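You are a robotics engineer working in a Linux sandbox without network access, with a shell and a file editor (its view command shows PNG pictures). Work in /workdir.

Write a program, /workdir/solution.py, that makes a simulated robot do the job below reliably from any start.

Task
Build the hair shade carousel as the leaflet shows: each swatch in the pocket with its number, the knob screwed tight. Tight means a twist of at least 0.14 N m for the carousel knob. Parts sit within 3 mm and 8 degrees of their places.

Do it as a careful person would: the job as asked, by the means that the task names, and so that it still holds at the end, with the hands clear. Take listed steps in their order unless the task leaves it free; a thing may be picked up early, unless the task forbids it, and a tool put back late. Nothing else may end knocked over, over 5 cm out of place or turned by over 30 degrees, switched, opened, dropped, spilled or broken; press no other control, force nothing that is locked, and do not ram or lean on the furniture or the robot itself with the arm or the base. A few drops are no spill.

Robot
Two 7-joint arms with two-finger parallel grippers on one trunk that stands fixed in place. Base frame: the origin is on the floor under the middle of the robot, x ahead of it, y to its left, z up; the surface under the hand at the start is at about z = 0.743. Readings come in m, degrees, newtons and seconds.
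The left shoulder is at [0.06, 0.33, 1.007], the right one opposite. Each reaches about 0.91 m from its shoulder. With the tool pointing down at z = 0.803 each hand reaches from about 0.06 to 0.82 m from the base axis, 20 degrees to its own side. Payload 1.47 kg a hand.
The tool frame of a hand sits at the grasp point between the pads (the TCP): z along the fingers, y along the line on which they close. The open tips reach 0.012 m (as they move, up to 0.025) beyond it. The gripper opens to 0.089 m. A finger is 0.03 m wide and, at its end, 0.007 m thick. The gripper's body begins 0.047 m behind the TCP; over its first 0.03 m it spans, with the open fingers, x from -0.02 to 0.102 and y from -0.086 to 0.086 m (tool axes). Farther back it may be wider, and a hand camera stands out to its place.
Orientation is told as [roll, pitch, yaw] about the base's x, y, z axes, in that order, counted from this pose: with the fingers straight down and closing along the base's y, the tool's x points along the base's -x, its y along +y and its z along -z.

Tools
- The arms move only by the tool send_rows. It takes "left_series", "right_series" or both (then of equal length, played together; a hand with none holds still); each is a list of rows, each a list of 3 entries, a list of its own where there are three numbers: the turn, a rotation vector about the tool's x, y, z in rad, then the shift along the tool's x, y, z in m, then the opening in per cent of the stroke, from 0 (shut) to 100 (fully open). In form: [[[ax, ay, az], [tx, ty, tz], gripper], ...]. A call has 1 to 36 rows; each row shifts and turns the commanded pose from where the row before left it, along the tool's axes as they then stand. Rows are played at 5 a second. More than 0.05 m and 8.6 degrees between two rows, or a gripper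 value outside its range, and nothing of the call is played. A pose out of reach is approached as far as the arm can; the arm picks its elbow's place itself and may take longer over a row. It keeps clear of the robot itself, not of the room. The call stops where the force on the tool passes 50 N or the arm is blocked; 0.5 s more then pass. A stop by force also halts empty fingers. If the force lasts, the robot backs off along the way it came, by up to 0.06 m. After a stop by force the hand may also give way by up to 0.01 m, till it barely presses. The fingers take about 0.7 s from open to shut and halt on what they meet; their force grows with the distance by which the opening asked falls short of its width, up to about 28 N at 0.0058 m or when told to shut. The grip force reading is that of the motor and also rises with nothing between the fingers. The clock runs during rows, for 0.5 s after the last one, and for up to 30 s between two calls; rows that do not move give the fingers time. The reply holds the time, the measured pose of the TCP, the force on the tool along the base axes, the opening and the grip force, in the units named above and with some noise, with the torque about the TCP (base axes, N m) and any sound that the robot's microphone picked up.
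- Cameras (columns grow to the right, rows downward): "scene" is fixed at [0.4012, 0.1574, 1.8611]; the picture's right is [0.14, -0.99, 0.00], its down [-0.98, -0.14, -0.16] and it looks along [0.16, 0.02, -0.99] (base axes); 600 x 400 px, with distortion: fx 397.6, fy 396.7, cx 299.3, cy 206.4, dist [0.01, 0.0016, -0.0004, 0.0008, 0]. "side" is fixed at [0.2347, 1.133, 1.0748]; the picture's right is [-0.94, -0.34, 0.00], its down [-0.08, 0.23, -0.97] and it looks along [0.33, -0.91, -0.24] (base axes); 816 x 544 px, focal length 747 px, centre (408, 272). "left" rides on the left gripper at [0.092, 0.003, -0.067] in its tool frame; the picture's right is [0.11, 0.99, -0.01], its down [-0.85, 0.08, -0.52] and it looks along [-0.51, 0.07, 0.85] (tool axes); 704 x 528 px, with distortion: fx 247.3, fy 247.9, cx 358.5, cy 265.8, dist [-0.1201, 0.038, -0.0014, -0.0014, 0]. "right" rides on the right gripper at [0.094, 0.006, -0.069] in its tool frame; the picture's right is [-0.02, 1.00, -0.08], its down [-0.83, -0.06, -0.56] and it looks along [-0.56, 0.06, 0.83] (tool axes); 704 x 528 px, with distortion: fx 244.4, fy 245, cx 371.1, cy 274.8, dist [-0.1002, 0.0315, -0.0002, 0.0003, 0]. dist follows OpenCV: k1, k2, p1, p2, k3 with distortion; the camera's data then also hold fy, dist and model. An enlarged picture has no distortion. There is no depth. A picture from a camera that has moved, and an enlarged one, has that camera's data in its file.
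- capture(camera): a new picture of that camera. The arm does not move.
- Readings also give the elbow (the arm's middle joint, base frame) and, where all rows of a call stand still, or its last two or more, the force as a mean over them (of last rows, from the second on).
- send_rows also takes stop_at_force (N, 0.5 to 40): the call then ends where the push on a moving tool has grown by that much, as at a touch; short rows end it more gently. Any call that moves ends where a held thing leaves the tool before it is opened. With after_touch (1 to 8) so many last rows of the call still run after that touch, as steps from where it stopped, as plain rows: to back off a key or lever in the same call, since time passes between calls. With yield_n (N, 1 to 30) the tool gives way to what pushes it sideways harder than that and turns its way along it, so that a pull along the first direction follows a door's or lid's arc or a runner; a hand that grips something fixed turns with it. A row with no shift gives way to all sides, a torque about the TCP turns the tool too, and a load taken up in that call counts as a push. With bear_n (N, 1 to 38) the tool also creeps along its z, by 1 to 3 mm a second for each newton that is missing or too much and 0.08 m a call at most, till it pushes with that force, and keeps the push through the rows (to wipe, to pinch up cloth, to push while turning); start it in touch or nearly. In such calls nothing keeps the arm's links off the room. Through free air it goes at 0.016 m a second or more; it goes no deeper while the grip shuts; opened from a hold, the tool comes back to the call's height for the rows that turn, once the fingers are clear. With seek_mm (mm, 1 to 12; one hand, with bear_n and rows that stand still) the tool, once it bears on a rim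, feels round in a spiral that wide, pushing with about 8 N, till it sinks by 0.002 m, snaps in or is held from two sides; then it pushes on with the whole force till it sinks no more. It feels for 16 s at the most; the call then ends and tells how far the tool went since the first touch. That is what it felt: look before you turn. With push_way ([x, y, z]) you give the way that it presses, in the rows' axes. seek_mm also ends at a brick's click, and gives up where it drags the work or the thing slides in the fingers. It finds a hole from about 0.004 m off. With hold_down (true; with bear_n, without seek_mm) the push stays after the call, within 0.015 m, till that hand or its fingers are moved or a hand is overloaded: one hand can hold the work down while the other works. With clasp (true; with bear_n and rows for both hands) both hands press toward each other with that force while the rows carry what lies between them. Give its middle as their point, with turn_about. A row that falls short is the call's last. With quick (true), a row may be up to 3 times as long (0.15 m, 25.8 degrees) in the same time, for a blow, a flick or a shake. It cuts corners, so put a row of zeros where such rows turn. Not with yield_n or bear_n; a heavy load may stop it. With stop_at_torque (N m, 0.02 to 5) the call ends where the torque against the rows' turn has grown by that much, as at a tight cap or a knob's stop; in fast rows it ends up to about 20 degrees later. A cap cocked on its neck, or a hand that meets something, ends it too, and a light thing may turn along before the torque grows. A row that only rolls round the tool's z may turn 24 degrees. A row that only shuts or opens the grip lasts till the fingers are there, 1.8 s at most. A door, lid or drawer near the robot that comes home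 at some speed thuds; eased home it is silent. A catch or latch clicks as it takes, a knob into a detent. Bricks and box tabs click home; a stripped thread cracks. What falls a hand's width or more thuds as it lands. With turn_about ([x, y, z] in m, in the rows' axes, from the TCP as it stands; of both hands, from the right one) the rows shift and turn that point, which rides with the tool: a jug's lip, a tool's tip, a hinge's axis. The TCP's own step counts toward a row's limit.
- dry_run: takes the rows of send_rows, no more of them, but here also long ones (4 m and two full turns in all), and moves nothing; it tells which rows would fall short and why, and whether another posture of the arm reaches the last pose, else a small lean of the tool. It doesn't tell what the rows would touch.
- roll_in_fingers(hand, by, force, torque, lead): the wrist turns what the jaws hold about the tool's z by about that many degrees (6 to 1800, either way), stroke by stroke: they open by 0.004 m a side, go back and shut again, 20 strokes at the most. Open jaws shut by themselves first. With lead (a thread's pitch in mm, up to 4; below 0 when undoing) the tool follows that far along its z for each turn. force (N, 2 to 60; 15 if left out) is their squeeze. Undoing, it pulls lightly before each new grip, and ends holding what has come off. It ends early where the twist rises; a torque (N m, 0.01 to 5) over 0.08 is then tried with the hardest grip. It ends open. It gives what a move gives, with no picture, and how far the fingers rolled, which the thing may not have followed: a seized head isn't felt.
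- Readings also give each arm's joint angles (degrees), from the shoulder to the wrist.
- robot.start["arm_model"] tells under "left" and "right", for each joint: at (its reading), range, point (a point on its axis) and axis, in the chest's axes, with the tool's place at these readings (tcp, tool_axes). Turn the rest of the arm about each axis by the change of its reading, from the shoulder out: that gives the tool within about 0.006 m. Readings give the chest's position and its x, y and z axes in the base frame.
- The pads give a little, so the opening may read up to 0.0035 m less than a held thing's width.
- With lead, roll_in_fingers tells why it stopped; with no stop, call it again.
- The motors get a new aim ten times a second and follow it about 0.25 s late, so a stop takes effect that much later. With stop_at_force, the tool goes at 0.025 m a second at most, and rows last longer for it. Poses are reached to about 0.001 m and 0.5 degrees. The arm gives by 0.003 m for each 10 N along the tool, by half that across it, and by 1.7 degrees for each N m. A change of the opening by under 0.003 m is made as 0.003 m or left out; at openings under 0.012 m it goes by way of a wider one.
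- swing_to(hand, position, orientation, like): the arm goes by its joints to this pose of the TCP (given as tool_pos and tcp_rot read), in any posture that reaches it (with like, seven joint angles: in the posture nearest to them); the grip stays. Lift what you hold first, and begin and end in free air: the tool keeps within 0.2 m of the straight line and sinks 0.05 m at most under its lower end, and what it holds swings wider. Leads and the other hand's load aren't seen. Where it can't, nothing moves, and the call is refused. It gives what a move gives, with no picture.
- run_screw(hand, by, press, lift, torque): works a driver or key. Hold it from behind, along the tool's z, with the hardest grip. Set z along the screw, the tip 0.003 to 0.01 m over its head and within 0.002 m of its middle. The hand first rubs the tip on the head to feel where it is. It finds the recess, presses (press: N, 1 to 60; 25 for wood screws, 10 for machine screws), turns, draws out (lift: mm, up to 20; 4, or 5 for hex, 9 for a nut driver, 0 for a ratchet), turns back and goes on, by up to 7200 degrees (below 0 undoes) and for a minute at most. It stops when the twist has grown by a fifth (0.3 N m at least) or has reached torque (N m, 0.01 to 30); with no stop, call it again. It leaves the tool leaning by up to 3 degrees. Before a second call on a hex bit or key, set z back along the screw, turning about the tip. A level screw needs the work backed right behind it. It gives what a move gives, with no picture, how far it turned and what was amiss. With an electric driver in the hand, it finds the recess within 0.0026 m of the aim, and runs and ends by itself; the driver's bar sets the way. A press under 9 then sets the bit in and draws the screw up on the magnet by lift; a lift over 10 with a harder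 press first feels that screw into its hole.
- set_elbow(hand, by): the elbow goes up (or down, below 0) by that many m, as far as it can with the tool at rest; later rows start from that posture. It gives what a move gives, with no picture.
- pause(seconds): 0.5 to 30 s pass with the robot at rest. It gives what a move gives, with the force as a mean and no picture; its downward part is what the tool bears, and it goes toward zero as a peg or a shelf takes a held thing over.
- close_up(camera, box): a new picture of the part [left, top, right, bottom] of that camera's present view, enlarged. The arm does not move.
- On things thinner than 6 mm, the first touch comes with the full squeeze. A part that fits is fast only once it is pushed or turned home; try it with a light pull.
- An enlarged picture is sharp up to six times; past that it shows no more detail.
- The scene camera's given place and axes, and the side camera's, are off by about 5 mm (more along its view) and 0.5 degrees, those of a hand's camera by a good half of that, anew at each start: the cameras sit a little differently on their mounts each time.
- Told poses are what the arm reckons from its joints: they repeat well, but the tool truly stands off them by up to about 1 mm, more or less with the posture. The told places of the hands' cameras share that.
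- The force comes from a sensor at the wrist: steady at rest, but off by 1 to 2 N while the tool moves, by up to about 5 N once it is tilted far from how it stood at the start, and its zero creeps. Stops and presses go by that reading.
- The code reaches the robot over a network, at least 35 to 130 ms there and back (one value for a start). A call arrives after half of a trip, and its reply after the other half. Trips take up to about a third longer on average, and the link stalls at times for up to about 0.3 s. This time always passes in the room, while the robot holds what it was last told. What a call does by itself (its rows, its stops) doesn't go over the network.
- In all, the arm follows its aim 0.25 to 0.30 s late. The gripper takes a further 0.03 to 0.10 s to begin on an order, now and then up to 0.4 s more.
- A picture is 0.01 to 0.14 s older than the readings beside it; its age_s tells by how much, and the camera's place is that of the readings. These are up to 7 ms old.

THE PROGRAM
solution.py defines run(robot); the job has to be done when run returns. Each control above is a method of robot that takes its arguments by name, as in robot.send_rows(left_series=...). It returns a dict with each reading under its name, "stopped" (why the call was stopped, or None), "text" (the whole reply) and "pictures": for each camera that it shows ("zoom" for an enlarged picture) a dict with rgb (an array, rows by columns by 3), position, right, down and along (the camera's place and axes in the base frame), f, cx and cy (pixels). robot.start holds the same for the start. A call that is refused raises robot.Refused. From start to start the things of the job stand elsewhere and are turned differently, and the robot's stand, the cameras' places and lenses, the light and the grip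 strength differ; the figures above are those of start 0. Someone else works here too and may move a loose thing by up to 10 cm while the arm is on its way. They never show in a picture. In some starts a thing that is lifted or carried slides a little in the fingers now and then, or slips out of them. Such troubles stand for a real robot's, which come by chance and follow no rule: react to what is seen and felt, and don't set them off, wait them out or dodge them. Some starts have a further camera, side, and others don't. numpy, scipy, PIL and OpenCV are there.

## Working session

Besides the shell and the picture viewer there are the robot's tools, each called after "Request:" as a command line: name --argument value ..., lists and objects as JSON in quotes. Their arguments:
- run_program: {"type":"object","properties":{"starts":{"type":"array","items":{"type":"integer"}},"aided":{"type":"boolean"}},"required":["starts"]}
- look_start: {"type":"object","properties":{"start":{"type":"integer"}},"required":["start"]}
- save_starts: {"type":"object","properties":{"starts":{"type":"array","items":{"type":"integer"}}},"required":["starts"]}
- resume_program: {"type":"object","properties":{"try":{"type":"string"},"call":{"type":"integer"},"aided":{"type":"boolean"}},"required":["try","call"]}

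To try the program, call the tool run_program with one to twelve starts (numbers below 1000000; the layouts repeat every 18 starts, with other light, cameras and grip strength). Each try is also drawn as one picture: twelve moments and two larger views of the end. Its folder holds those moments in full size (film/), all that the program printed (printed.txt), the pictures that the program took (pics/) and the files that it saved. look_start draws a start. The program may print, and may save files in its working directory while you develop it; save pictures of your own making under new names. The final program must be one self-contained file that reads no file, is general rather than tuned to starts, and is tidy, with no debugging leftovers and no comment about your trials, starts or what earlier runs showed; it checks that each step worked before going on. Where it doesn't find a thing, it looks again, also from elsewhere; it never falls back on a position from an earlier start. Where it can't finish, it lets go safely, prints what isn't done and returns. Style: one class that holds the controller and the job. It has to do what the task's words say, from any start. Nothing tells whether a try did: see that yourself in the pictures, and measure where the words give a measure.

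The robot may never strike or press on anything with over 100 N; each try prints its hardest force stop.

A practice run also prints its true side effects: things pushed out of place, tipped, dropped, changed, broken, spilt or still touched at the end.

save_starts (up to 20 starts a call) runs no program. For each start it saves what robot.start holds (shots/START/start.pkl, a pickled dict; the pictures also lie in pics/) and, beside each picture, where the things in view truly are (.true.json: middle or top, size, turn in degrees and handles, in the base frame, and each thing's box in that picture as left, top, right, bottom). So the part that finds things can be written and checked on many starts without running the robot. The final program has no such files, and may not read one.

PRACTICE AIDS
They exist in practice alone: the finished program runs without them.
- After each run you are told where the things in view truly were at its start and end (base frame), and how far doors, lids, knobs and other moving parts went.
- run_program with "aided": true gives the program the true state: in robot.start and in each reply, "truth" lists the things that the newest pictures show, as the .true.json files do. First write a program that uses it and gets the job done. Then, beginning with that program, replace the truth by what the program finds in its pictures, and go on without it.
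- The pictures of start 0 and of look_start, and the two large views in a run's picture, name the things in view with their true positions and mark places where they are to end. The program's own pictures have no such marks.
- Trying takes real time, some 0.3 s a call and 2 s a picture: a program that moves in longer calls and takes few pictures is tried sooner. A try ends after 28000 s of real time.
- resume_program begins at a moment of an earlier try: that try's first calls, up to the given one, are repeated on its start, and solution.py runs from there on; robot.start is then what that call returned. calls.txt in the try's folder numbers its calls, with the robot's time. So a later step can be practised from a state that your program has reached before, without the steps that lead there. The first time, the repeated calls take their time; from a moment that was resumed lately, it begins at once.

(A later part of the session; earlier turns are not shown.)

```bash
cd /workdir && ls && wc -l src/*.py && cat src/0_head.py src/1_job.py
```

```text
dev
pics
runs
shots
solution.py
src
start0
v
  133 src/0_head.py
  221 src/1_job.py
  269 src/2_handle.py
  302 src/3_find.py
  147 src/5_motion.py
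  289 src/6_measure.py
  227 src/7_shapes.py
 1588 total
"""Builds the hair shade carousel: ring, wheel and knob on the post, then the eight swatches.

Poses are 4 x 4 matrices, lengths are in metres and angles in degrees. The parts are described in
model units (about a millimetre; their true length is measured on the wheel), with the origin in
the middle of the underside and z up. A swatch's labels face along its x and -x.
"""
from contextlib import suppress
from itertools import islice, product
from types import SimpleNamespace

import cv2
import numpy as np
from numpy.lib.stride_tricks import sliding_window_view
from numpy.linalg import inv, norm
from scipy import ndimage
from scipy.optimize import linear_sum_assignment
from scipy.spatial import KDTree
from scipy.spatial.transform import Rotation

HANDS = ("left", "right")
SHOULDER = {"left": np.array([0.06, 0.33, 1.007]), "right": np.array([0.06, -0.33, 1.007])}
PARKED = {"left": (0.28, 0.64, 1.05), "right": (0.28, -0.64, 1.05)}
STROKE = 0.089
EMPTY_GRIP = 0.003
MAX_SPIN = 150
MAX_LEAN = 53
UP = np.array([0, 0, 1.0])
WORK_AREA = ((0.22, 0.90), (-0.55, 0.85))
BUILDING_SITE = (0.41, 0.12)            # where both hands reach well from above
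LAY_BY = (0.39, -0.12)                  # where they can also lean far over
ROUGH_TABLE_HEIGHT = 0.743
TRAY_FLOOR = 0.0045

# The gripper as boxes (low corner, high corner) in its tool frame. A finger's y counts from the
# face of its pad.
FINGER_BOXES = (
    ((-0.016, 0, -0.015), (0.016, 0.007, 0.025)),
    ((-0.008, 0, -0.015), (0.008, 0.0145, 0.017)),
    ((-0.015, 0, -0.034), (0.015, 0.0175, -0.015)),
    ((-0.0095, 0, -0.034), (0.0095, 0.025, -0.024)),
    ((-0.0095, 0, -0.042), (0.0095, 0.036, -0.034)),
    ((-0.0095, 0, -0.060), (0.0095, 0.052, -0.042)),
)
BODY_BOXES = (
    ((-0.026, -0.052, -0.077), (0.026, 0.052, -0.049)),
    ((-0.045, -0.060, -0.250), (0.045, 0.060, -0.070)),
    ((0.045, -0.030, -0.110), (0.106, 0.030, -0.055)),
    ((-0.125, -0.060, -0.310), (0.125, 0.060, -0.200)),
)

# The swatches in the order of the leaflet.
SHADES = ("1.0", "3.0", "4.5", "5.6", "6.4", "7.3", "8.1", "10.2")

# Round parts as (radius, height) from the underside to the top.
PROFILES = {
    "foot": ((61.3, 0), (61.3, 11.6), (20, 24)),
    "post": ((5.96, 24), (5.96, 67)),
    "stud": ((4.09, 67), (4.09, 79.4), (2.9, 80.6)),
    "ring": ((17.5, 0), (18.7, 1), (18.7, 9.3), (17.5, 10.3)),
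    "disc": ((100, 0), (100, 6.2)),
    "hub": ((17.0, 6.2), (17.0, 32.8), (15.8, 34)),
    "knob": ((9, 0), (15.6, 4), (15.6, 16.5), (14.2, 20), (12, 22.6)),
}
ROUND_PARTS = {"foot": ("foot", "post", "stud"), "ring": ("ring",), "wheel": ("disc", "hub"),
               "knob": ("knob",)}
BRASS = ("ring", "knob")
BORE_RADIUS = 6.25
POST_TOP = 80.6
SEAT_HEIGHT = {"ring": 24, "wheel": 34, "knob": 69}
DISC_TOP = 6.2
POCKET_RADIUS = 62.0
POCKET_BOX = ((-6.85, -12.0, 0), (6.85, 12.0, 13.6))
SWATCH_BOXES = (
    ((-2.7, -8.0, 0), (2.7, 8.0, 14.7)),
    ((-4.7, -11.35, 14.7), (4.7, 11.35, 35.55)),
    ((-3.5, -10.5, 35.55), (3.5, 10.5, 50)),
    ((-4.2, -12.8, 50), (4.2, 12.8, 70)),
    ((-3.0, -9.0, 70), (3.0, 9.0, 82)),
)
LABEL_CENTRE = (4.95, 0, 25)
LABEL_HALF_SIZE = (10.0, 7.04)

# How a fallen part may lie: the step between the ways it points, its tilts and its own spins.
ATTITUDES = {
    "foot": (90, (8,), (0,)),
    "ring": (30, (25, 55, 90), (0,)),
    "wheel": (60, (12, 26), range(0, 45, 5)),
    "knob": (30, (25, 60, 90, 120, 175), (0,)),
    "swatch": (15, (25, 50, 70, 90, 110), range(0, 180, 20)),
}
# Where a fallen part can be held: how far along its axis, how far the pads may reach under the
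# axis there, and how poor a hold it is.
HOLDS = {
    "ring": ((5, 10, 0),),
    "knob": ((11, 8, 0), (6, 5, 1)),
    "swatch": ((28, 4.7, 0), (60, 4.7, 0.5), (33, 4.7, 0.5), (53, 4.7, 1), (67, 4.7, 1)),
}

# The printed numbers: (size, baseline) where they differ from the usual, and the outline of each
# character in tenths of a model unit, ink on the right-hand side.
TYPESETTING = {"4.5": (1, -4.17), "10.2": (0.718, -3.02)}
USUAL_TYPESETTING = (1, -4.33)
GLYPHS = {
    ".": "10,4 9,6 9,20 12,21 26,20 27,19 26,4",
    "0": "33,1 27,2 20,5 15,10 10,16 7,26 6,34 5,56 8,73 11,80 14,85 23,91 29,92 38,93 45,92 "
         "51,89 56,85 59,80 64,66 65,55 66,41 62,23 59,15 56,10 47,3 39,1 | 34,14 41,16 44,19 "
         "47,26 48,40 48,59 46,71 42,78 36,80 31,79 26,76 23,66 22,55 22,34 24,23 28,17",
    "1": "9,3 8,5 8,13 9,15 27,16 30,18 30,73 29,75 27,75 9,65 8,67 9,76 30,91 46,91 47,89 47,19 "
         "48,17 50,16 66,15 67,14 67,4 65,3",
    "2": "5,4 3,6 3,13 7,22 15,32 40,55 44,62 46,68 45,73 43,76 40,79 35,80 27,79 20,69 7,70 "
         "5,71 5,73 7,80 14,87 19,91 26,93 39,94 50,91 57,85 61,79 63,70 62,60 54,48 28,24 26,19 "
         "29,16 63,16 65,13 64,5 63,3",
    "3": "29,2 20,4 11,9 6,15 3,24 6,26 19,27 26,17 33,14 40,15 46,18 48,26 48,32 46,36 40,40 "
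         "27,42 25,44 25,52 26,54 38,55 44,60 46,66 46,73 41,79 33,80 26,77 20,69 7,70 5,70 5,72 "
         "9,82 17,89 29,93 41,93 49,91 54,88 59,84 62,78 64,68 62,61 58,55 50,50 49,49 50,47 "
         "58,44 63,38 66,31 66,22 62,12 54,5 43,2",
    "4": "44,3 42,5 42,18 41,21 4,22 2,23 2,34 38,90 41,91 56,91 58,90 58,37 61,34 68,34 70,33 "
         "70,24 69,22 61,22 59,20 58,5 57,4 | 18,35 39,34 42,36 42,69 41,71 39,70 18,38 17,36",
    "5": "18,4 13,8 9,12 5,20 5,24 20,26 21,25 24,19 27,16 33,14 38,14 43,17 47,21 49,28 49,34 "
         "46,44 42,47 38,48 30,48 21,42 8,42 7,42 9,90 12,91 61,91 62,89 62,81 61,79 28,79 26,78 "
         "25,76 24,59 26,57 35,61 46,61 54,58 60,53 65,45 67,36 67,27 64,17 57,9 47,3 41,2 30,2",
    "6": "31,1 24,3 18,7 12,12 9,18 5,34 5,59 9,74 12,80 18,87 24,90 30,92 43,93 49,91 55,88 "
         "61,81 63,73 61,72 49,70 41,79 38,80 32,79 28,76 25,71 23,65 22,54 24,53 31,58 39,60 "
         "47,59 56,55 61,50 65,41 66,34 66,24 62,13 54,6 44,2 | 35,14 41,15 45,18 48,24 49,30 "
         "48,36 46,42 42,45 37,46 32,46 28,44 24,38 23,34 23,28 26,20 31,16",
    "7": "19,3 18,5 19,14 25,37 32,51 48,77 46,79 7,78 5,81 6,90 8,92 64,91 65,89 65,79 49,51 "
         "42,34 38,20 36,4 33,3",
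    "8": "27,2 18,4 12,8 8,12 5,19 4,29 6,36 10,43 19,49 18,51 11,56 8,61 6,68 6,74 10,83 17,89 "
         "27,92 42,92 49,91 56,87 61,83 64,76 64,67 63,61 60,56 52,49 60,43 64,38 66,31 66,21 "
         "62,12 55,6 44,2 | 34,54 39,55 43,57 46,60 47,65 47,72 45,77 42,80 36,82 31,82 28,80 "
         "24,76 23,70 24,63 26,59 29,56 | 33,12 39,13 44,15 47,18 48,23 49,31 47,38 43,42 38,43 "
         "32,43 27,41 23,37 22,31 22,24 23,19 27,15",
}

TIGHT_TWIST = 0.14
AIMED_TWIST = 0.23
THREAD_PITCH = 0.00125
ATTEMPTS = 10

# How far off a guess may be in a fit: three shifts and three turns.
SLIDING = (0.004, 0.004, 0.0006, 0.1, 0.1, 8)
STANDING = (0.004, 0.004, 0.005, 0.1, 0.1, 8)
LOOSE = (0.005, 0.005, 0.005, 10, 10, 10)

# Stands for a hand camera: distance, the wrist's spin, and the slant of the view ahead and aside.
FROM_ABOVE = ((0.3, 0, 0, 0), (0.25, 0, 20, 0), (0.3, 60, -5, 0), (0.3, 0, 35, 0), (0.3, 0, -20, 0))
CLOSE_BY = ((0.22, 0, 0, 0), (0.22, 0, 30, 0), (0.22, 0, 10, 30), (0.22, 0, 10, -30),
            (0.22, 0, -30, 0), (0.24, 0, 45, 0))
ALL_ROUND = ((0.3, 0, 45, 0), (0.3, 0, 22, 39), (0.3, 0, 22, -39), (0.25, 0, 0, 0),
             (0.28, 0, -20, 39), (0.28, 0, -20, -39), (0.25, 0, -40, 0))
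EVERY_SPIN = ((0.3, -70, 3, 0), (0.19, -30, 13, 0), (0.24, 0, -24, 0), (0.34, 0, 28, 0),
              (0.19, 35, 8, 0), (0.24, 75, -7, 0), (0.24, 125, -27, 0))


class CarouselBuilder:
    """Controls the robot and does the job."""

    def __init__(self, robot):
        self.robot = robot
        self.state = dict(robot.start)
        self.aim = {hand: self.tool(hand) for hand in HANDS}
        self.opening = dict.fromkeys(HANDS, STROKE)
        self.at_work = set(HANDS)
        self.load = None                    # the held part: hand, name and pose in the tool frame
        self.unit = 0.001                   # the length of a model unit
        self.table = ROUGH_TABLE_HEIGHT
        self.mount = {}                     # the measured error of each hand camera's mount
        self.where = {}                     # the measured pose of each part at rest
        self.last_seen = {}                 # where a part went missing
        self.fitted = set()                 # the parts that have been seen in their places
        self.tried = []                     # where the hand was in grips that came to nothing
        self.pocket_of = {}                 # the wheel's pocket for each shade
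        self.twist = 0.0                    # the twist that the knob has been felt to bear
        self.idle_twist = 0.0               # what the wrist read before the last grip
        self.scene = None                   # the scene camera's last picture
        self.templates = self.number_templates()
        self.lens = {camera: self.view_of(camera, robot.start["pictures"][camera])
                     for camera in ("scene", *HANDS)}
        for hand in HANDS:
            self.lens[hand].pose = inv(self.tool(hand)) @ self.lens[hand].pose

    # ------------------------------------------------------------------ the job

    def build(self):
        """Follows the leaflet step by step and tells what is left undone."""
        steps = [(self.size_up, "wheel"), (self.set_out, "foot"), (self.install, "ring"),
                 (self.install, "wheel"), (self.screw_on, "knob")]
        if all(self.persist(*step) for step in steps):
            self.persist(self.calibrate_other_hand)
            for _ in range(3):
                for shade in SHADES:
                    self.persist(self.install, shade)
                self.persist(self.inspect)
                if self.fitted >= set(SHADES):
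                    break
        self.persist(self.clear_hands)
        undone = [f"{self.title(name)} is not in its place" for name in (*SEAT_HEIGHT, *SHADES)
                  if name not in self.fitted]
        if self.twist < TIGHT_TWIST:
            undone.append("the knob is not tight")
        print("Not done: " + "; ".join(undone) if undone else
              f"The carousel is built; the knob bore a twist of {self.twist:.2f} N m.")

    def persist(self, step, *parts):
        """Tries a step until it works, each time from fresh looks; tells whether it did."""
        for attempt in range(ATTEMPTS):
            try:
                self.let_go()
                if attempt and "foot" in self.where:
                    self.find_carousel(self.working_hand())
                step(*parts)
                return True
            except (RuntimeError, self.robot.Refused) as trouble:
                print(f"Setback: {trouble}")
                for name in parts:
                    self.forget(name)
            except LookupError as trouble:
                print(f"Setback: {trouble}")
                break
        return False

    def size_up(self, wheel):
        """Measures the wheel, which gives the size of all parts, and reads its numbers."""
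        self.locate(wheel)
        self.table = self.where[wheel][2, 3] - TRAY_FLOOR

    def set_out(self, foot):
        """Stands the foot on bare table where both hands reach all round it."""
        self.locate(foot)
        start, site = self.where[foot][:3, 3], self.bare_spot(BUILDING_SITE, 0.14, [foot])
        if norm(start - site) > 0.03 or self.tilt_of(self.where[foot]) > 1:
            goals = self.turned_every_way(self.frame(site))
            way_is_free = self.room_at(np.linspace(start, site, 20), [foot]).min() > 0.05
            hand = self.pick_up(foot, goals)
            if way_is_free:
                self.go(hand, self.raised(self.aim[hand], 0.022), 0.006)
                self.go(hand, self.raised(self.tool_for(goals), 0.022))
            else:
                self.travel(hand, self.raised(self.tool_for(goals), 0.022))
            self.set_down(goals)
            self.measure(foot, hand)
        self.table = self.where[foot][2, 3]

    def install(self, name):
        """Fetches a part and puts it in its place, until it is seen to sit there."""
        for _ in range(6):
            self.locate(name)
            if name in self.fitted or self.is_seated(name):
                self.fitted.add(name)
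                return
            if not (self.is_handy(name) and self.plan_grip(name, self.seats(name))):
                self.stand_up(name)
                continue
            hand = self.pick_up(name, self.seats(name))
            self.insert()
            self.set_opening(hand, 0.07)
            if name != "wheel":
                self.sight_carousel(hand)
            self.look_again(name, hand, LOOSE if name not in BRASS else STANDING)
        raise RuntimeError(f"{self.title(name)} has not gone home")

    def screw_on(self, knob):
        """Runs the knob down its thread stroke by stroke, then turns it on until it is tight."""
        self.install(knob)
        hand = self.nearer_hand(self.where["foot"][:3, 3])
        for _ in range(14):
            grip = self.take_knob(hand, 115)
            stroke = [grip @ self.frame((0, 0, THREAD_PITCH * turn / 360), (0, 0, turn))
                      for turn in range(10, 241, 10)]
            stopped = self.play(hand, stroke, stop_at_torque=0.1, bear_n=4)
            self.aim[hand] = self.tool(hand)
            self.set_opening(hand, self.open_width(knob))
            if stopped:
                break
            sunk = min(THREAD_PITCH * 240 / 360, self.height_over_seat(knob))
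            self.where[knob] = self.raised(self.where[knob], -sunk)
        self.take_knob(hand, 45)
        twist = self.twist_home(hand)
        self.set_opening(hand, self.open_width(knob))
        self.measure(knob, hand)
        self.find_carousel(hand)
        if self.height_over_seat(knob) > 0.003:
            raise RuntimeError("the knob has not run down its thread")
        self.twist = max(self.twist, twist)
        if self.twist < 1.25 * TIGHT_TWIST:
            raise RuntimeError(f"the knob bore only {twist:.2f} N m")

    def take_knob(self, hand, spin):
        """Grips the knob on the post with the wrist wound to the given spin."""
        place = self.apply(self.where["foot"], (0, 0, POST_TOP * self.unit))
        place[2] = self.where["knob"][2, 3] + 0.005 + self.tip_length(self.grip_width("knob"))
        grip = self.tool_pose(place, self.outward(hand, place) + spin)
        if norm(self.aim[hand][:3, 3] - place) > 0.01:
            self.travel(hand, self.raised(grip, 0.03))
            self.set_opening(hand, self.open_width("knob"))
            if self.lower(hand, grip, 6, 0.004) > 0.003:
                raise RuntimeError("the fingers do not get round the knob")
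        self.go(hand, grip)
        self.close_on("knob", hand)
        return self.aim[hand]

    def twist_home(self, hand):
        """Turns the gripped knob in small steps; returns the greatest twist felt at rest."""
        twists = [0.0]
        while len(twists) < 40 and twists[-1] < AIMED_TWIST:
            self.play(hand, [self.aim[hand] @ self.frame(turn=(0, 0, 3))] * 3)
            twists.append(self.state[f"{hand}_moment"][2] - self.idle_twist)
        return max(twists)

    def calibrate_other_hand(self):
        for hand in set(HANDS) - self.mount.keys():
            self.calibrate(hand)

    def inspect(self):
        """Looks the finished carousel over; a swatch that does not show counts as missing."""
        hand = self.working_hand()
        self.sight_carousel(hand)
        unseen = self.fitted & set(SHADES)
        centre = self.apply(self.where["wheel"], (0, 0, 30 * self.unit))
        for view in self.views(hand, centre, 0.075, CLOSE_BY[1:] + ALL_ROUND):
            unseen = {shade for shade in unseen
                      if self.track(shade, self.where[shade], view, SLIDING, 0.003) is None}
            if not unseen:
                return
        for shade in unseen:
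            self.forget(shade)

    def clear_hands(self):
        for hand in sorted(self.at_work):
            self.park(hand)

    def seats(self, name):
        """The poses in which a part is in its place."""
        if name in SHADES:
            seat = self.where["wheel"] @ self.pocket_frame(self.pocket_of[name], self.unit)
            return [seat, seat @ self.frame(turn=(0, 0, 180))]
        return self.turned_every_way(self.raised(self.where["foot"], SEAT_HEIGHT[name] * self.unit))

    def is_seated(self, name):
        """Whether a part's measured pose is its place.

        The knob need only stand on its thread. The wheel hides the foot, but nowhere else than on
        the post can it be level at its height.
        """
        miss = inv(self.seats(name)[0]) @ self.where[name]
        return ((name == "wheel" or norm(miss[:2, 3]) < 0.003) and self.tilt_of(miss) < 7
                and -0.004 < miss[2, 3] < (11 * self.unit if name == "knob" else 0.004))

    def height_over_seat(self, name):
        return self.where[name][2, 3] - self.seats(name)[0][2, 3]

    @staticmethod
    def title(name):
        return f"swatch {name}" if name in SHADES else f"the {name}"
```

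```bash
cd /workdir && cat src/2_handle.py
```

```text
    # ------------------------------------------------------------------ handling parts

    def pick_up(self, name, goals):
        """Grips a part so that it can be brought to one of the goals; returns the hand."""
        for _ in range(4):
            plan, planned = self.plan_grip(name, goals), self.where[name]
            if not plan:
                raise RuntimeError(f"no hand gets at {self.title(name)}")
            hand, grip = plan
            hover = self.raised(grip, max(self.top_of(name, planned) + 0.032 - grip[2, 3], 0.04))
            self.tried.append(self.landmarks(grip, self.open_width(name)))
            self.set_opening(hand, 0.07 if name in ROUND_PARTS else self.open_width(name))
            self.travel(hand, hover)
            self.look_again(name, hand, LOOSE if name in SHADES else SLIDING)
            if norm(self.middle(name, self.where[name]) - self.middle(name, planned)) < 0.005:
                break
            self.tried.pop()
        grip = self.carried_along(name, planned, self.where[name]) @ grip
        self.set_opening(hand, self.open_width(name))
        self.go(hand, self.raised(grip, hover[2, 3] - grip[2, 3] - 0.003))
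        feel = 0.002 if self.is_toppled(name) else 0
        if self.lower(hand, self.raised(grip, -feel), 5, 0.003) > 0.0035 + feel:
            raise RuntimeError(f"the fingers met something on the way to {self.title(name)}")
        self.close_on(name, hand)
        grip = inv(self.tool(hand)) @ self.where[name]
        if name in SHADES and self.is_handy(name):      # the pads turn it square to themselves
            grip = grip @ self.frame(turn=(0, 0, self.bearing(grip[1]) % 180 - 90))
        del self.where[name]
        self.load, self.tried = SimpleNamespace(hand=hand, name=name, grip=grip), []
        return hand

    def close_on(self, name, hand):
        self.idle_twist = self.state[f"{hand}_moment"][2]
        self.set_opening(hand, 0)
        self.play(hand, [self.aim[hand]] * 2)
        widest = self.grip_width(name) + 0.005
        narrowest = EMPTY_GRIP if self.is_toppled(name) else widest - 0.01
        if not narrowest < self.state[f"{hand}_width"] < widest:
            self.set_opening(hand, self.open_width(name))
            raise RuntimeError(f"the fingers did not get {self.title(name)}")

    def insert(self):
        """Sets the held part on the post or in its pocket, by sight and then by feel."""
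        hand, name = self.load.hand, self.load.name
        depth = (POCKET_BOX[1][2] if name in SHADES else POST_TOP - SEAT_HEIGHT[name]) * self.unit
        entered = depth - 0.003
        home = {"ring": 0.003, "wheel": 0.003, "knob": entered}.get(name, depth / 2)
        for attempt in range(3):
            goal = self.line_up()
            self.travel(hand, self.raised(goal, depth + 0.008))
            self.lower(hand, self.raised(goal, -0.001), 4, 0.002)
            for _ in range(attempt if name in SHADES else 3):
                if self.tool(hand)[2, 3] - goal[2, 3] > home:
                    self.feel_for_hole(hand)
            short = self.tool(hand)[2, 3] - goal[2, 3]
            if short < (home if attempt < 2 else entered):
                seat = goal @ self.load.grip
                return self.release(self.raised(seat, short) if name == "knob" else seat)
        raise RuntimeError(f"{self.title(name)} does not find its way in")

    def line_up(self):
        """Holds the part over its seat and looks at both; returns the tool's pose that seats it."""
        hand, name = self.load.hand, self.load.name
        goal = self.tool_for(self.seats(name))
        for _ in range(3):
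            self.travel(hand, self.aloft(hand, goal))
            self.sight_load()
            if name != "wheel":
                self.sight_carousel(hand)
            goal = self.tool_for(self.seats(name))
            if norm(goal[:2, 3] - self.aim[hand][:2, 3]) < 0.008:
                break
        return goal

    def feel_for_hole(self, hand):
        down = -self.aim[hand][2, :3]
        self.play(hand, [self.aim[hand]] * 3, bear_n=5, seek_mm=3, push_way=down.tolist())
        self.aim[hand] = self.tool(hand)
        self.check_load()

    def stand_up(self, name):
        """Takes a part that lies badly to bare table and turns it towards upright.

        Where there is no room for that turn, it is laid down with its top away from the carousel,
        and a little on edge so that it settles flat, to be turned from there.
        """
        pose, site = self.where[name], self.bare_spot(LAY_BY, 0.12)
        turn = self.turn_between(pose[:3, 2], UP)
        if name not in SHADES:
            turn *= 75 / max(norm(turn), 75)
        goals = self.resting_poses(name, self.frame(turn=turn) @ pose, site)
        if (name in SHADES and not self.is_handy(name)) or not self.plan_grip(name, goals):
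            away = self.bearing(site - self.where["foot"][:3, 3])
            goals = self.resting_poses(name, pose @ self.frame(turn=(0, 0, 25)), site + 0.012 * UP)
            goals = [goal for goal in goals
                     if np.cos(np.radians(self.bearing(goal[:3, 2]) - away)) > 0.8]
        hand = self.pick_up(name, goals)
        self.travel(hand, self.raised(self.tool_for(goals), 0.025))
        self.set_down(goals)
        self.forget(name)

    def resting_poses(self, name, attitude, site):
        """The poses in which a part, tilted as in the attitude, touches down on the site."""
        pose = self.placed(name, attitude, site)
        lowest = self.box_points(self.part_boxes(name, pose))[:, 2].min()
        return self.turned_every_way(self.raised(pose, site[2] - lowest))

    def set_down(self, goals):
        """Lowers the held part onto the table at one of the goals, which it hangs over."""
        hand = self.load.hand
        if self.tilt_of(goals[0]) < 1:
            self.sight_load()
        goal = self.tool_for(goals)
        self.go(hand, self.raised(goal, 0.018), 0.005)
        self.lower(hand, self.raised(goal, -0.02), 3, 0.0015)
        self.release(self.tool(hand) @ self.load.grip)

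    def release(self, pose):
        """Lets go of the held part, which should then be at the pose, and draws the hand up."""
        load, self.load = self.load, None
        self.where[load.name] = pose
        self.set_opening(load.hand, self.open_width(load.name))
        self.go(load.hand, self.aloft(load.hand, self.aim[load.hand]), 0.008)

    def let_go(self):
        """Sets down on bare table whatever is still held after a setback."""
        if self.load:
            hand, name = self.load.hand, self.load.name
            held = self.middle(name, self.aim[hand] @ self.load.grip)
            over = self.frame(self.bare_spot(LAY_BY, 0.12) - held) @ self.aim[hand]
            down = self.raised(over, self.table - self.lowest_point(hand, over))
            self.travel(hand, self.aloft(hand, down))
            self.lower(hand, self.raised(down, -0.05), 4, 0.003)
            self.release(self.tool(hand) @ self.load.grip)
            self.forget(name)

    # ------------------------------------------------------------------ choosing a grip

    def grip_width(self, name):
        return {"foot": 11.9, "ring": 37.4, "wheel": 34, "knob": 31}.get(name, 24.2) * self.unit

    def open_width(self, name):
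        return self.grip_width(name) + (0.012 if name in ROUND_PARTS else 0.008)

    def is_toppled(self, name):
        return self.tilt_of(self.where[name]) > 40

    def is_handy(self, name):
        """Whether a part lies so that one grip can take it all the way to its seat."""
        return abs(self.where[name][2, 1]) < 0.45 if name in SHADES else not self.is_toppled(name)

    def upright_grips(self, name, hand):
        """Ways to hold a part from its top: (pose of the tool, how awkward it is)."""
        pose = self.where[name]
        if name in SHADES:
            contact = self.frame((0, 0, 62 * self.unit))
            for heading, lean, aside, depth in product(
                    (0, 180), (-10, 0, 10, 17, 24), (-0.007, 0, 0.007), (0.003, 0.010, 0.016)):
                tool = contact @ self.tool_pose((0, 0, 0), heading, lean)
                yield (pose @ tool @ self.frame((aside, 0, -depth)),
                       abs(lean) / 20 + 40 * abs(aside) + 50 * depth)
            return
        height = {"foot": 33, "ring": 1.8, "wheel": 12, "knob": 4}[name] * self.unit
        contact = self.apply(pose, (0, 0, height))
        tilt = self.turn_between(UP, pose[:3, 2])
        for spin, lean in product(range(-105, 106, 15), (0, 8, 16, 24, 32)):
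            dip = 0.016 * np.sin(np.radians(lean))
            tool = self.tool_pose((0, 0, dip), self.outward(hand, contact) + spin, lean)
            back = (dip * 0.6, 0, -self.tip_length(self.grip_width(name)))
            yield self.frame(contact, tilt) @ tool @ self.frame(back), lean / 10

    def toppled_grips(self, name):
        """Ways to hold a fallen part across its axis, with the lowest corners of the pads."""
        pose = self.where[name]
        for heading, lean, (along, under, awkward) in product(
                (0, 180), (-15, 0, 15, 30, 42, 50), HOLDS.get(name, HOLDS["swatch"])):
            slant = np.radians(abs(lean))
            inset = under * self.unit / (np.sin(slant) + np.cos(slant))
            contact = self.apply(pose, (0, 0, along * self.unit))
            tool = self.tool_pose(contact, self.bearing(pose[:3, 2]) + heading, lean)
            back = (np.sign(lean) * (0.015 - inset), 0,
                    inset - self.tip_length(self.grip_width(name)))
            yield tool @ self.frame(back), awkward + abs(lean) / 100

    def plan_grip(self, name, goals):
        """The hand and grip with most room, where the part is and at one of the goals, or None."""
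        pose, opening = self.where[name], self.open_width(name)
        here, there = self.obstacles(name, pose), self.obstacles(name, goals[0])
        tried = np.reshape(self.tried, (-1, 1, 3))
        least, plan = np.inf, None
        for hand in HANDS:
            effort = 3 * norm(pose[:3, 3] - SHOULDER[hand]) + 5 * (hand not in self.mount)
            for grip, awkward in (self.toppled_grips(name) if self.is_toppled(name)
                                  else self.upright_grips(name, hand)):
                apart = norm(tried - self.landmarks(grip, opening), axis=2)
                cost = effort + awkward + np.exp(-(apart / 0.012) ** 2).sum()
                if cost < least:
                    cost += self.trouble_at(hand, grip, opening, here)
                if cost < least:
                    cost += min(self.trouble_at(hand, goal @ inv(pose) @ grip, opening, there)
                                for goal in goals)
                if cost < least:
                    least, plan = cost, (hand, grip)
        return plan

    def landmarks(self, tool, opening):
        """The lowest point of each pad, and the camera."""
        corner, tip = -0.015 * np.sign(tool[2, 0].round(1)), self.tip_length(opening)
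        return self.apply(tool, [(corner, opening / 2, tip), (corner, -opening / 2, tip),
                                 self.lens["left"].pose[:3, 3]])

    def tool_for(self, goals):
        """The handiest pose of the tool that brings the held part to one of the goals."""
        load = self.load
        points = self.obstacles(load.name, goals[0])
        tools = [goal @ inv(load.grip) for goal in goals]
        arrived = norm(goals[0][:2, 3] - (self.aim[load.hand] @ load.grip)[:2, 3]) < 0.04
        costs = [self.trouble_at(load.hand, tool, self.open_width(load.name), points)
                 + arrived * norm(self.turn_of(inv(tool) @ self.aim[load.hand])) for tool in tools]
        if not np.isfinite(min(costs)):
            raise RuntimeError(f"{self.title(load.name)} is not held so that it can be set down")
        return tools[np.argmin(costs)]

    def obstacles(self, name, pose):
        """Points on whatever rises beside a part that is at the pose."""
        boxes = [box for other, place in self.where.items() if other != name
                 for box in self.part_boxes(other, place)]
        points = self.box_points(boxes, 0.007)
        floor = self.box_points(self.part_boxes(name, pose))[:, 2].min()
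        return points[(norm(points - pose[:3, 3], axis=1) < 0.36) & (points[:, 2] > floor + 0.004)]

    def trouble_at(self, hand, tool, opening, points):
        """A cost for the tool's pose: low with room all round, infinite if it cannot be taken."""
        spin, tilt = self.attitude(hand, tool)
        if not (norm(tilt) < MAX_LEAN and self.in_reach(hand, tool)
                and self.in_reach(hand, self.raised(tool, 0.11))):
            return np.inf
        body = self.box_points([(tool, *box) for box in BODY_BOXES])
        room = min(0.008, body[:, 2].min() - self.table - 0.004)
        local = self.apply(inv(tool), points)
        local[:, 1] = abs(local[:, 1])
        finger = local - (0, opening / 2, self.tip_length(opening) - 0.025)
        for near, boxes in ((finger, FINGER_BOXES), (local, BODY_BOXES)):
            low, high = np.moveaxis(boxes, 1, 0)
            near = near[((near > low.min(0) - room) & (near < high.max(0) + room)).all(1), None]
            gaps = norm(np.maximum(np.maximum(low - near, near - high), 0), axis=2)
            room = gaps.min(initial=room)
        if room < 0.0005:
            return np.inf
        return 0.005 / room + (spin / 110) ** 2 + (norm(tilt) / MAX_LEAN) ** 2

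    def carried_along(self, name, before, after):
        """The motion between two poses of a part, leaving out a round part's spin."""
        if name in SHADES:
            return after @ inv(before)
        return (self.frame(after[:3, 3], self.turn_between(before[:3, 2], after[:3, 2]))
                @ self.frame(-before[:3, 3]))

    def turned_every_way(self, pose):
        """The pose turned about the upright through its origin."""
        return [self.frame(pose[:3, 3], (0, 0, turn)) @ self.frame(-pose[:3, 3]) @ pose
                for turn in range(0, 360, 30)]

    def nearer_hand(self, point):
        return min(HANDS, key=lambda hand: norm(point - SHOULDER[hand]))

    def working_hand(self):
        return max(self.at_work, default="right")
```

```bash
cd /workdir && cat src/3_find.py
```

```text
    # ------------------------------------------------------------------ finding parts

    def locate(self, name):
        """Searches for a part whose place is not known, from the likeliest spot on."""
        if name in self.where:
            return
        for point in self.likely_spots(name):
            survey = self.survey_swatches if name in SHADES else self.survey_round_part
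            survey(name, self.nearer_hand(point), point)
            if name in self.where:
                return
        raise LookupError(f"{self.title(name)} is nowhere to be seen")

    def likely_spots(self, name):
        """Where it went missing, what the scene camera suggests, and then the whole table."""
        rest = self.frame((0, 0, self.table + TRAY_FLOOR / 2))
        height = self.middle(name, rest)[2]
        hints = [np.r_[self.last_seen[name][:2], height]] if name in self.last_seen else []
        yield from hints
        self.clear_hands()
        grid = self.level_grid(*WORK_AREA, height, 0.0025)
        centre = grid.mean((0, 1))
        self.scene = self.picture("scene", centre, 0.48)
        if name in SHADES:
            details = cv2.cornerMinEigenVal(self.table_colours(grid).mean(2), 7).clip(0, 0.015)
            details[self.footprints(grid, 0.03, self.where)] = 0
            details[abs(grid - centre)[..., 0] > 0.24] = 0
            scores = cv2.GaussianBlur(details, (0, 0), 25) * np.exp(-(grid[..., 1] / 0.6) ** 2)
        else:
            slopes = self.gradients(self.scene, 0.7)
            scores = np.max([self.match_outline(name, self.placed(name, attitude, centre),
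                                                self.scene, slopes, grid - centre, True)
                             for attitude in self.attitudes(name, fallen=False)], 0)
            scores[self.footprints(grid, -0.003, self.where)] = 0
        suggested = [grid[index] for index in self.peaks(scores, 15, 3)]
        yield from suggested
        likeliest = [*hints, *suggested, centre][0]
        yield from sorted(grid[50::75, 45::80].reshape(-1, 3), key=lambda at: norm(at - likeliest))

    def table_colours(self, grid):
        """The logarithms of the colours that the scene camera last saw at the points of a grid."""
        return np.log(self.sample(self.scene.image, self.project(self.scene, grid)) + 12)

    def footprints(self, grid, margin, names):
        """Which points of a grid lie under the named parts."""
        covered = np.zeros(grid.shape[:2], bool)
        for name in names:
            reach = {"foot": 62, "wheel": 100}.get(name, 18) * self.unit + margin
            covered |= norm(grid[..., :2] - self.where[name][:2, 3], axis=2) < reach
        return covered

    def room_at(self, points, ignored):
        """How much bare table there is round each of the points, if some parts are ignored."""
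        grid = self.level_grid((0.15, 0.9), (-0.5, 0.6), self.table, 0.0025)
        shown = self.table_colours(grid)
        hue = cv2.GaussianBlur(shown - shown.mean(2, keepdims=True), (0, 0), 2)
        taken = ((norm(np.gradient(shown, axis=(0, 1)), axis=0).max(2) > 0.05)
                 | (norm(hue - np.median(hue, (0, 1)), axis=2) > 0.1)
                 | self.footprints(grid, 0, self.where))
        taken &= ~self.footprints(grid, 0.03, ignored)
        return KDTree(grid[taken][:, :2]).query(points[:, :2])[0]

    def bare_spot(self, wish, room, ignored=()):
        """A place near the wished one with that much bare table round it, or the next best."""
        shifts = self.level_grid((-0.06, 0.1), (-0.1, 0.1), 0, 0.005).reshape(-1, 3)
        places = shifts + (*wish, self.table)
        merit = 3 * np.minimum(self.room_at(places, ignored), room) - norm(shifts, axis=1)
        return places[merit.argmax()]

    def views(self, hand, point, radius, stands):
        """Pictures of a point from those of the stands that the hand can take."""
        for distance, spin, ahead, aside in stands:
            tool = (self.frame(point, (0, 0, self.outward(hand, point) + spin))
                    @ self.frame(turn=(aside, -ahead, 0)) @ self.tool_pose(distance * UP, 0, 12)
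                    @ self.frame(-self.lens[hand].pose[:3, 3]))
            tool = self.aloft(hand, tool)
            if self.in_reach(hand, tool):
                self.travel(hand, tool)
                if not self.load:
                    self.set_opening(hand, STROKE)
                yield self.picture(hand, point, radius)

    def survey_round_part(self, name, hand, point):
        """Looks round a point from above, and then closely at whatever resembles the part."""
        radius = 0.17 if name == "wheel" else 0.13
        for view in islice(self.views(hand, point, radius, FROM_ABOVE), 1):
            for pose in islice(self.resemblances(name, view, point), 3):
                self.where[name] = pose
                with suppress(RuntimeError):
                    return self.measure(name, hand) if self.pocket_of else self.calibrate(hand)
                del self.where[name]

    def resemblances(self, name, view, point):
        """Poses at different places round a point at which the picture may show a round part."""
        places = []
        for fallen, heights in ((False, (0,)), (False, (0.03, 0.06)), (True, (0.005, 0.04))):
            scans = [self.scan(name, self.placed(name, attitude, point + height * UP), view, 0.12)
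                     for attitude in self.attitudes(name, fallen) for height in heights]
            for pose, likeness in sorted(scans, key=lambda scan: -scan[1]):
                place = self.middle(name, pose)[:2]
                if (likeness > (0.3 if name == "wheel" else 0.45)
                        and all(norm(place - other) > 0.02 for other in places)):
                    places.append(place)
                    yield pose

    def survey_swatches(self, wanted, hand, point):
        """Reads the labels round a point from several sides until all swatches are known."""
        went_missing = wanted in self.last_seen
        for shade in self.where.keys() & set(SHADES) - self.fitted:
            if norm(self.where[shade][:2, 3] - point[:2]) < 0.1:
                self.forget(shade)
        for view in self.views(hand, point, 0.14, ALL_ROUND):
            self.spot_swatches(view, point)
            if self.where.keys() >= set(SHADES):
                break
        if wanted in self.where and (went_missing or self.tilt_of(self.where[wanted]) > 5):
            try:
                self.measure(wanted, hand)
            except RuntimeError:
                self.forget(wanted)

    def spot_swatches(self, view, point):
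        """Notes the poses of the missing swatches whose labels the picture shows."""
        standing = [self.frame(turn=(0, 0, turn)) for turn in range(0, 360, 12)]
        lying = [pose @ self.frame(turn=(0, -90, 0)) for pose in standing]
        on_edge = [pose @ self.frame(turn=(side, 0, 0)) for pose in standing for side in (90, -90)]
        facing = self.frame(turn=self.turn_between(UP, self.eye(view)[:3, 3] - point))
        fallen = lying + on_edge + [facing @ pose for pose in lying]
        searches = [(TRAY_FLOOR + LABEL_CENTRE[2] * self.unit, standing, SLIDING),
                    (0.015, fallen, LOOSE)]
        if norm(point - self.where["wheel"][:3, 3]) < 0.2:
            searches.append((0.06, standing + fallen, LOOSE))
        for height, attitudes, slack in searches:
            centre = np.r_[point[:2], self.table + height]
            for shade, guess in self.spot_labels(view, centre, attitudes).items():
                pose = self.track(shade, guess, view, slack, 0.002)
                if pose is not None:
                    self.where[shade] = pose

    # ------------------------------------------------------------------ keeping track of parts

    def attitudes(self, name, fallen):
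        """A coarse set of the ways in which a part stands upright, or else lies fallen."""
        step, tilts, spins = ATTITUDES.get(name, ATTITUDES["swatch"])
        angles = product(range(0, 360, step), tilts, spins) if fallen else product([0], [0], spins)
        return [self.frame(turn=(0, 0, way)) @ self.frame(turn=(0, tilt, 0))
                @ self.frame(turn=(0, 0, spin)) for way, tilt, spin in angles]

    def placed(self, name, attitude, point):
        """The pose of a part that is turned as in the attitude and has its middle at the point."""
        return self.frame(point - self.middle(name, attitude)) @ attitude

    def scan(self, name, guess, view, span):
        """Shifts a guessed pose within a span to where it suits a picture best; tells how well."""
        if name in SHADES:
            return self.match_label(name, guess, view, span)
        spacing = max(0.001, span / (70 if name in BRASS else 40))
        shifts = self.level_grid((-span, span), (-span, span), 0, spacing)
        slopes = self.gradients(view, 0.6 * spacing / self.pixel_size(view, guess[:3, 3]))
        scores = self.match_outline(name, guess, view, slopes, shifts, span > 0.05)
        best = np.unravel_index(scores.argmax(), scores.shape)
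        return self.frame(shifts[best]) @ guess, scores[best]

    def track(self, name, guess, view, slack, span=0.012, anchor=None):
        """The pose of a part that lies within a span of the guess, or None."""
        turns = range(-20, 21, 5) if name == "wheel" else [0]
        guess = max((self.scan(name, guess @ self.frame(turn=(0, 0, turn)), view, span)
                     for turn in turns), key=lambda scan: scan[1])[0]
        reach = 0.001 if name in SHADES else 0.003
        pose, agreement = self.fit(name, guess, [view], slack, reach, anchor)
        return pose if self.is_shown(name, pose, view, agreement) else None

    def view_radius(self, name):
        return {"foot": 0.09, "wheel": 0.125, "ring": 0.06, "knob": 0.07}.get(name, 0.04)

    def look_again(self, name, hand, slack):
        """Measures a part anew from where the hand is."""
        guess = self.where[name]
        view = self.picture(hand, self.middle(name, guess), self.view_radius(name))
        self.note(name, self.track(name, guess, view, slack), [view])

    def measure(self, name, hand):
        """Measures a part from two sides, however it lies."""
        point = self.middle(name, self.where[name])
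        views = list(islice(self.views(hand, point, self.view_radius(name), CLOSE_BY),
                            5 if name in SHADES else 2))
        if len(views) < 2:
            raise RuntimeError(f"{self.title(name)} is too far away")
        pose, agreement, view = self.best_fit(name, point, views, fallen=False)
        if agreement < 0.9 or name == "knob":
            other = self.best_fit(name, point, views, fallen=True)
            if other[1] > agreement + 0.06:
                pose, agreement, view = other
        self.note(name, pose if self.is_shown(name, pose, view, agreement) else None, views)

    def best_fit(self, name, point, views, fallen):
        """Tries a part's attitudes near a point; returns pose, agreement and the clearest view."""
        trials = []
        for attitude in self.attitudes(name, fallen):
            scans = [(*self.scan(name, self.placed(name, attitude, point), view, 0.02), view)
                     for view in views]
            trials.append(sorted(scans, key=lambda scan: -scan[1])[:2])
        fits = []
        for trial in sorted(trials, key=lambda pair: -pair[0][1] - pair[1][1])[:8 if fallen else 2]:
            poses, _, pair = zip(*trial)
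            middle = self.triangulate(pair, [self.middle(name, pose) for pose in poses])
            fits.append((*self.fit(name, self.placed(name, poses[0], middle), pair,
                                   LOOSE if fallen else STANDING,
                                   0.0015 if name in SHADES else 0.005), pair[0]))
        return max(fits, key=lambda fit: fit[1])

    def triangulate(self, views, points):
        """Where the lines of sight to a point in each of the views come closest."""
        rays = [point - self.eye(view)[:3, 3] for view, point in zip(views, points)]
        across = [1.001 * np.eye(3) - np.outer(ray, ray) / (ray @ ray) for ray in rays]
        return np.linalg.solve(sum(across), sum(map(np.matmul, across, points)))

    def note(self, name, pose, views):
        """Notes a measured pose; what is fitted to the carousel goes along with it."""
        if pose is None:
            raise RuntimeError(f"{self.title(name)} is not where it was expected")
        if name == "wheel":
            pose = self.turned_as_printed(pose, views)
        elif name in ROUND_PARTS and self.tilt_of(pose) < 3:
            pose = self.frame(pose[:3, 3])
        self.where[name] = pose
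        if name == self.carousel():
            for part in self.fitted | {"foot"}:
                if part in SHADES:
                    self.where[part] = self.seats(part)[0]
                else:
                    self.where[part][:2, 3] = pose[:2, 3]

    def forget(self, name):
        if name in self.where:
            self.last_seen[name] = self.middle(name, self.where.pop(name))
        self.fitted.discard(name)

    def calibrate(self, hand):
        """Measures how a hand's camera sits on its mount, from pictures all round the wheel."""
        first = not self.pocket_of
        views = list(self.views(hand, self.middle("wheel", self.where["wheel"]), 0.13, EVERY_SPIN))
        pose, agreement = self.where["wheel"], 0
        if len(views) >= 3:
            pose = self.scan("wheel", pose, views[0], 0.016)[0]
            slack = (0.01, 0.01, 0.01, 0.5, 0.5, 5, 0.04 if first else 0.003,
                     0.003, 0.003, 0.004, 0.4, 0.4, 0.4)
            for reach in (0.012, 0.004):
                pose, agreement = self.fit("wheel", pose, views, slack, reach)
        if agreement < 0.6:
            self.mount.pop(hand, None)
            if first:
                self.unit = 0.001
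            raise RuntimeError(f"the {hand} camera does not make out the wheel")
        if first:
            likeness = np.max([self.read_wheel(pose, view) for view in views], 0)
            self.pocket_of = {SHADES[shade]: pocket for pocket, shade
                              in zip(*linear_sum_assignment(likeness, maximize=True))}
        self.note("wheel", pose, views)

    def turned_as_printed(self, pose, views):
        """The wheel's pose, turned by whole pockets if its legible numbers ask for that."""
        legible = sum(np.maximum(self.read_wheel(pose, view) - 0.65, 0) ** 2 for view in views)
        turn = max(range(8), key=lambda turn: 0.015 * (turn == 0) + sum(
            legible[(self.pocket_of[shade] + turn) % 8, index]
            for index, shade in enumerate(SHADES)))
        return pose @ self.frame(turn=(0, 0, 45 * turn))

    def carousel(self):
        """The part by which the carousel is recognised from above."""
        return "wheel" if "wheel" in self.fitted else "foot"

    def find_carousel(self, hand):
        """Looks for the carousel from above, also beside its last place; tells if it shows."""
        name = self.carousel()
        for view in self.views(hand, self.middle(name, self.where[name]), 0.17, FROM_ABOVE):
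            pose = self.track(name, self.where[name], view, SLIDING, 0.12)
            if pose is not None:
                self.note(name, pose, [view])
                return True
        return False

    def sight_carousel(self, hand):
        """Measures the carousel, if possible with the hand where it is."""
        name = self.carousel()
        view = self.picture(hand, self.middle(name, self.where[name]), self.view_radius(name))
        pose = self.track(name, self.where[name], view, LOOSE if name == "wheel" else STANDING)
        if pose is not None or not self.find_carousel(hand):
            self.note(name, pose, [view])

    def sight_load(self):
        """Measures how the held part sits in the fingers."""
        load = self.load
        tool = self.tool(load.hand)
        guess = tool @ load.grip
        view = self.picture(load.hand, self.middle(load.name, guess), self.view_radius(load.name))
        slack = LOOSE if load.name in SHADES else (0.005, 0.003, 0.005, 0.2, 1.5, 8)
        pose = self.track(load.name, guess, view, slack, anchor=tool)
        if pose is None:
            raise RuntimeError(f"{self.title(load.name)} has shifted in the fingers")
        load.grip = inv(tool) @ pose
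```

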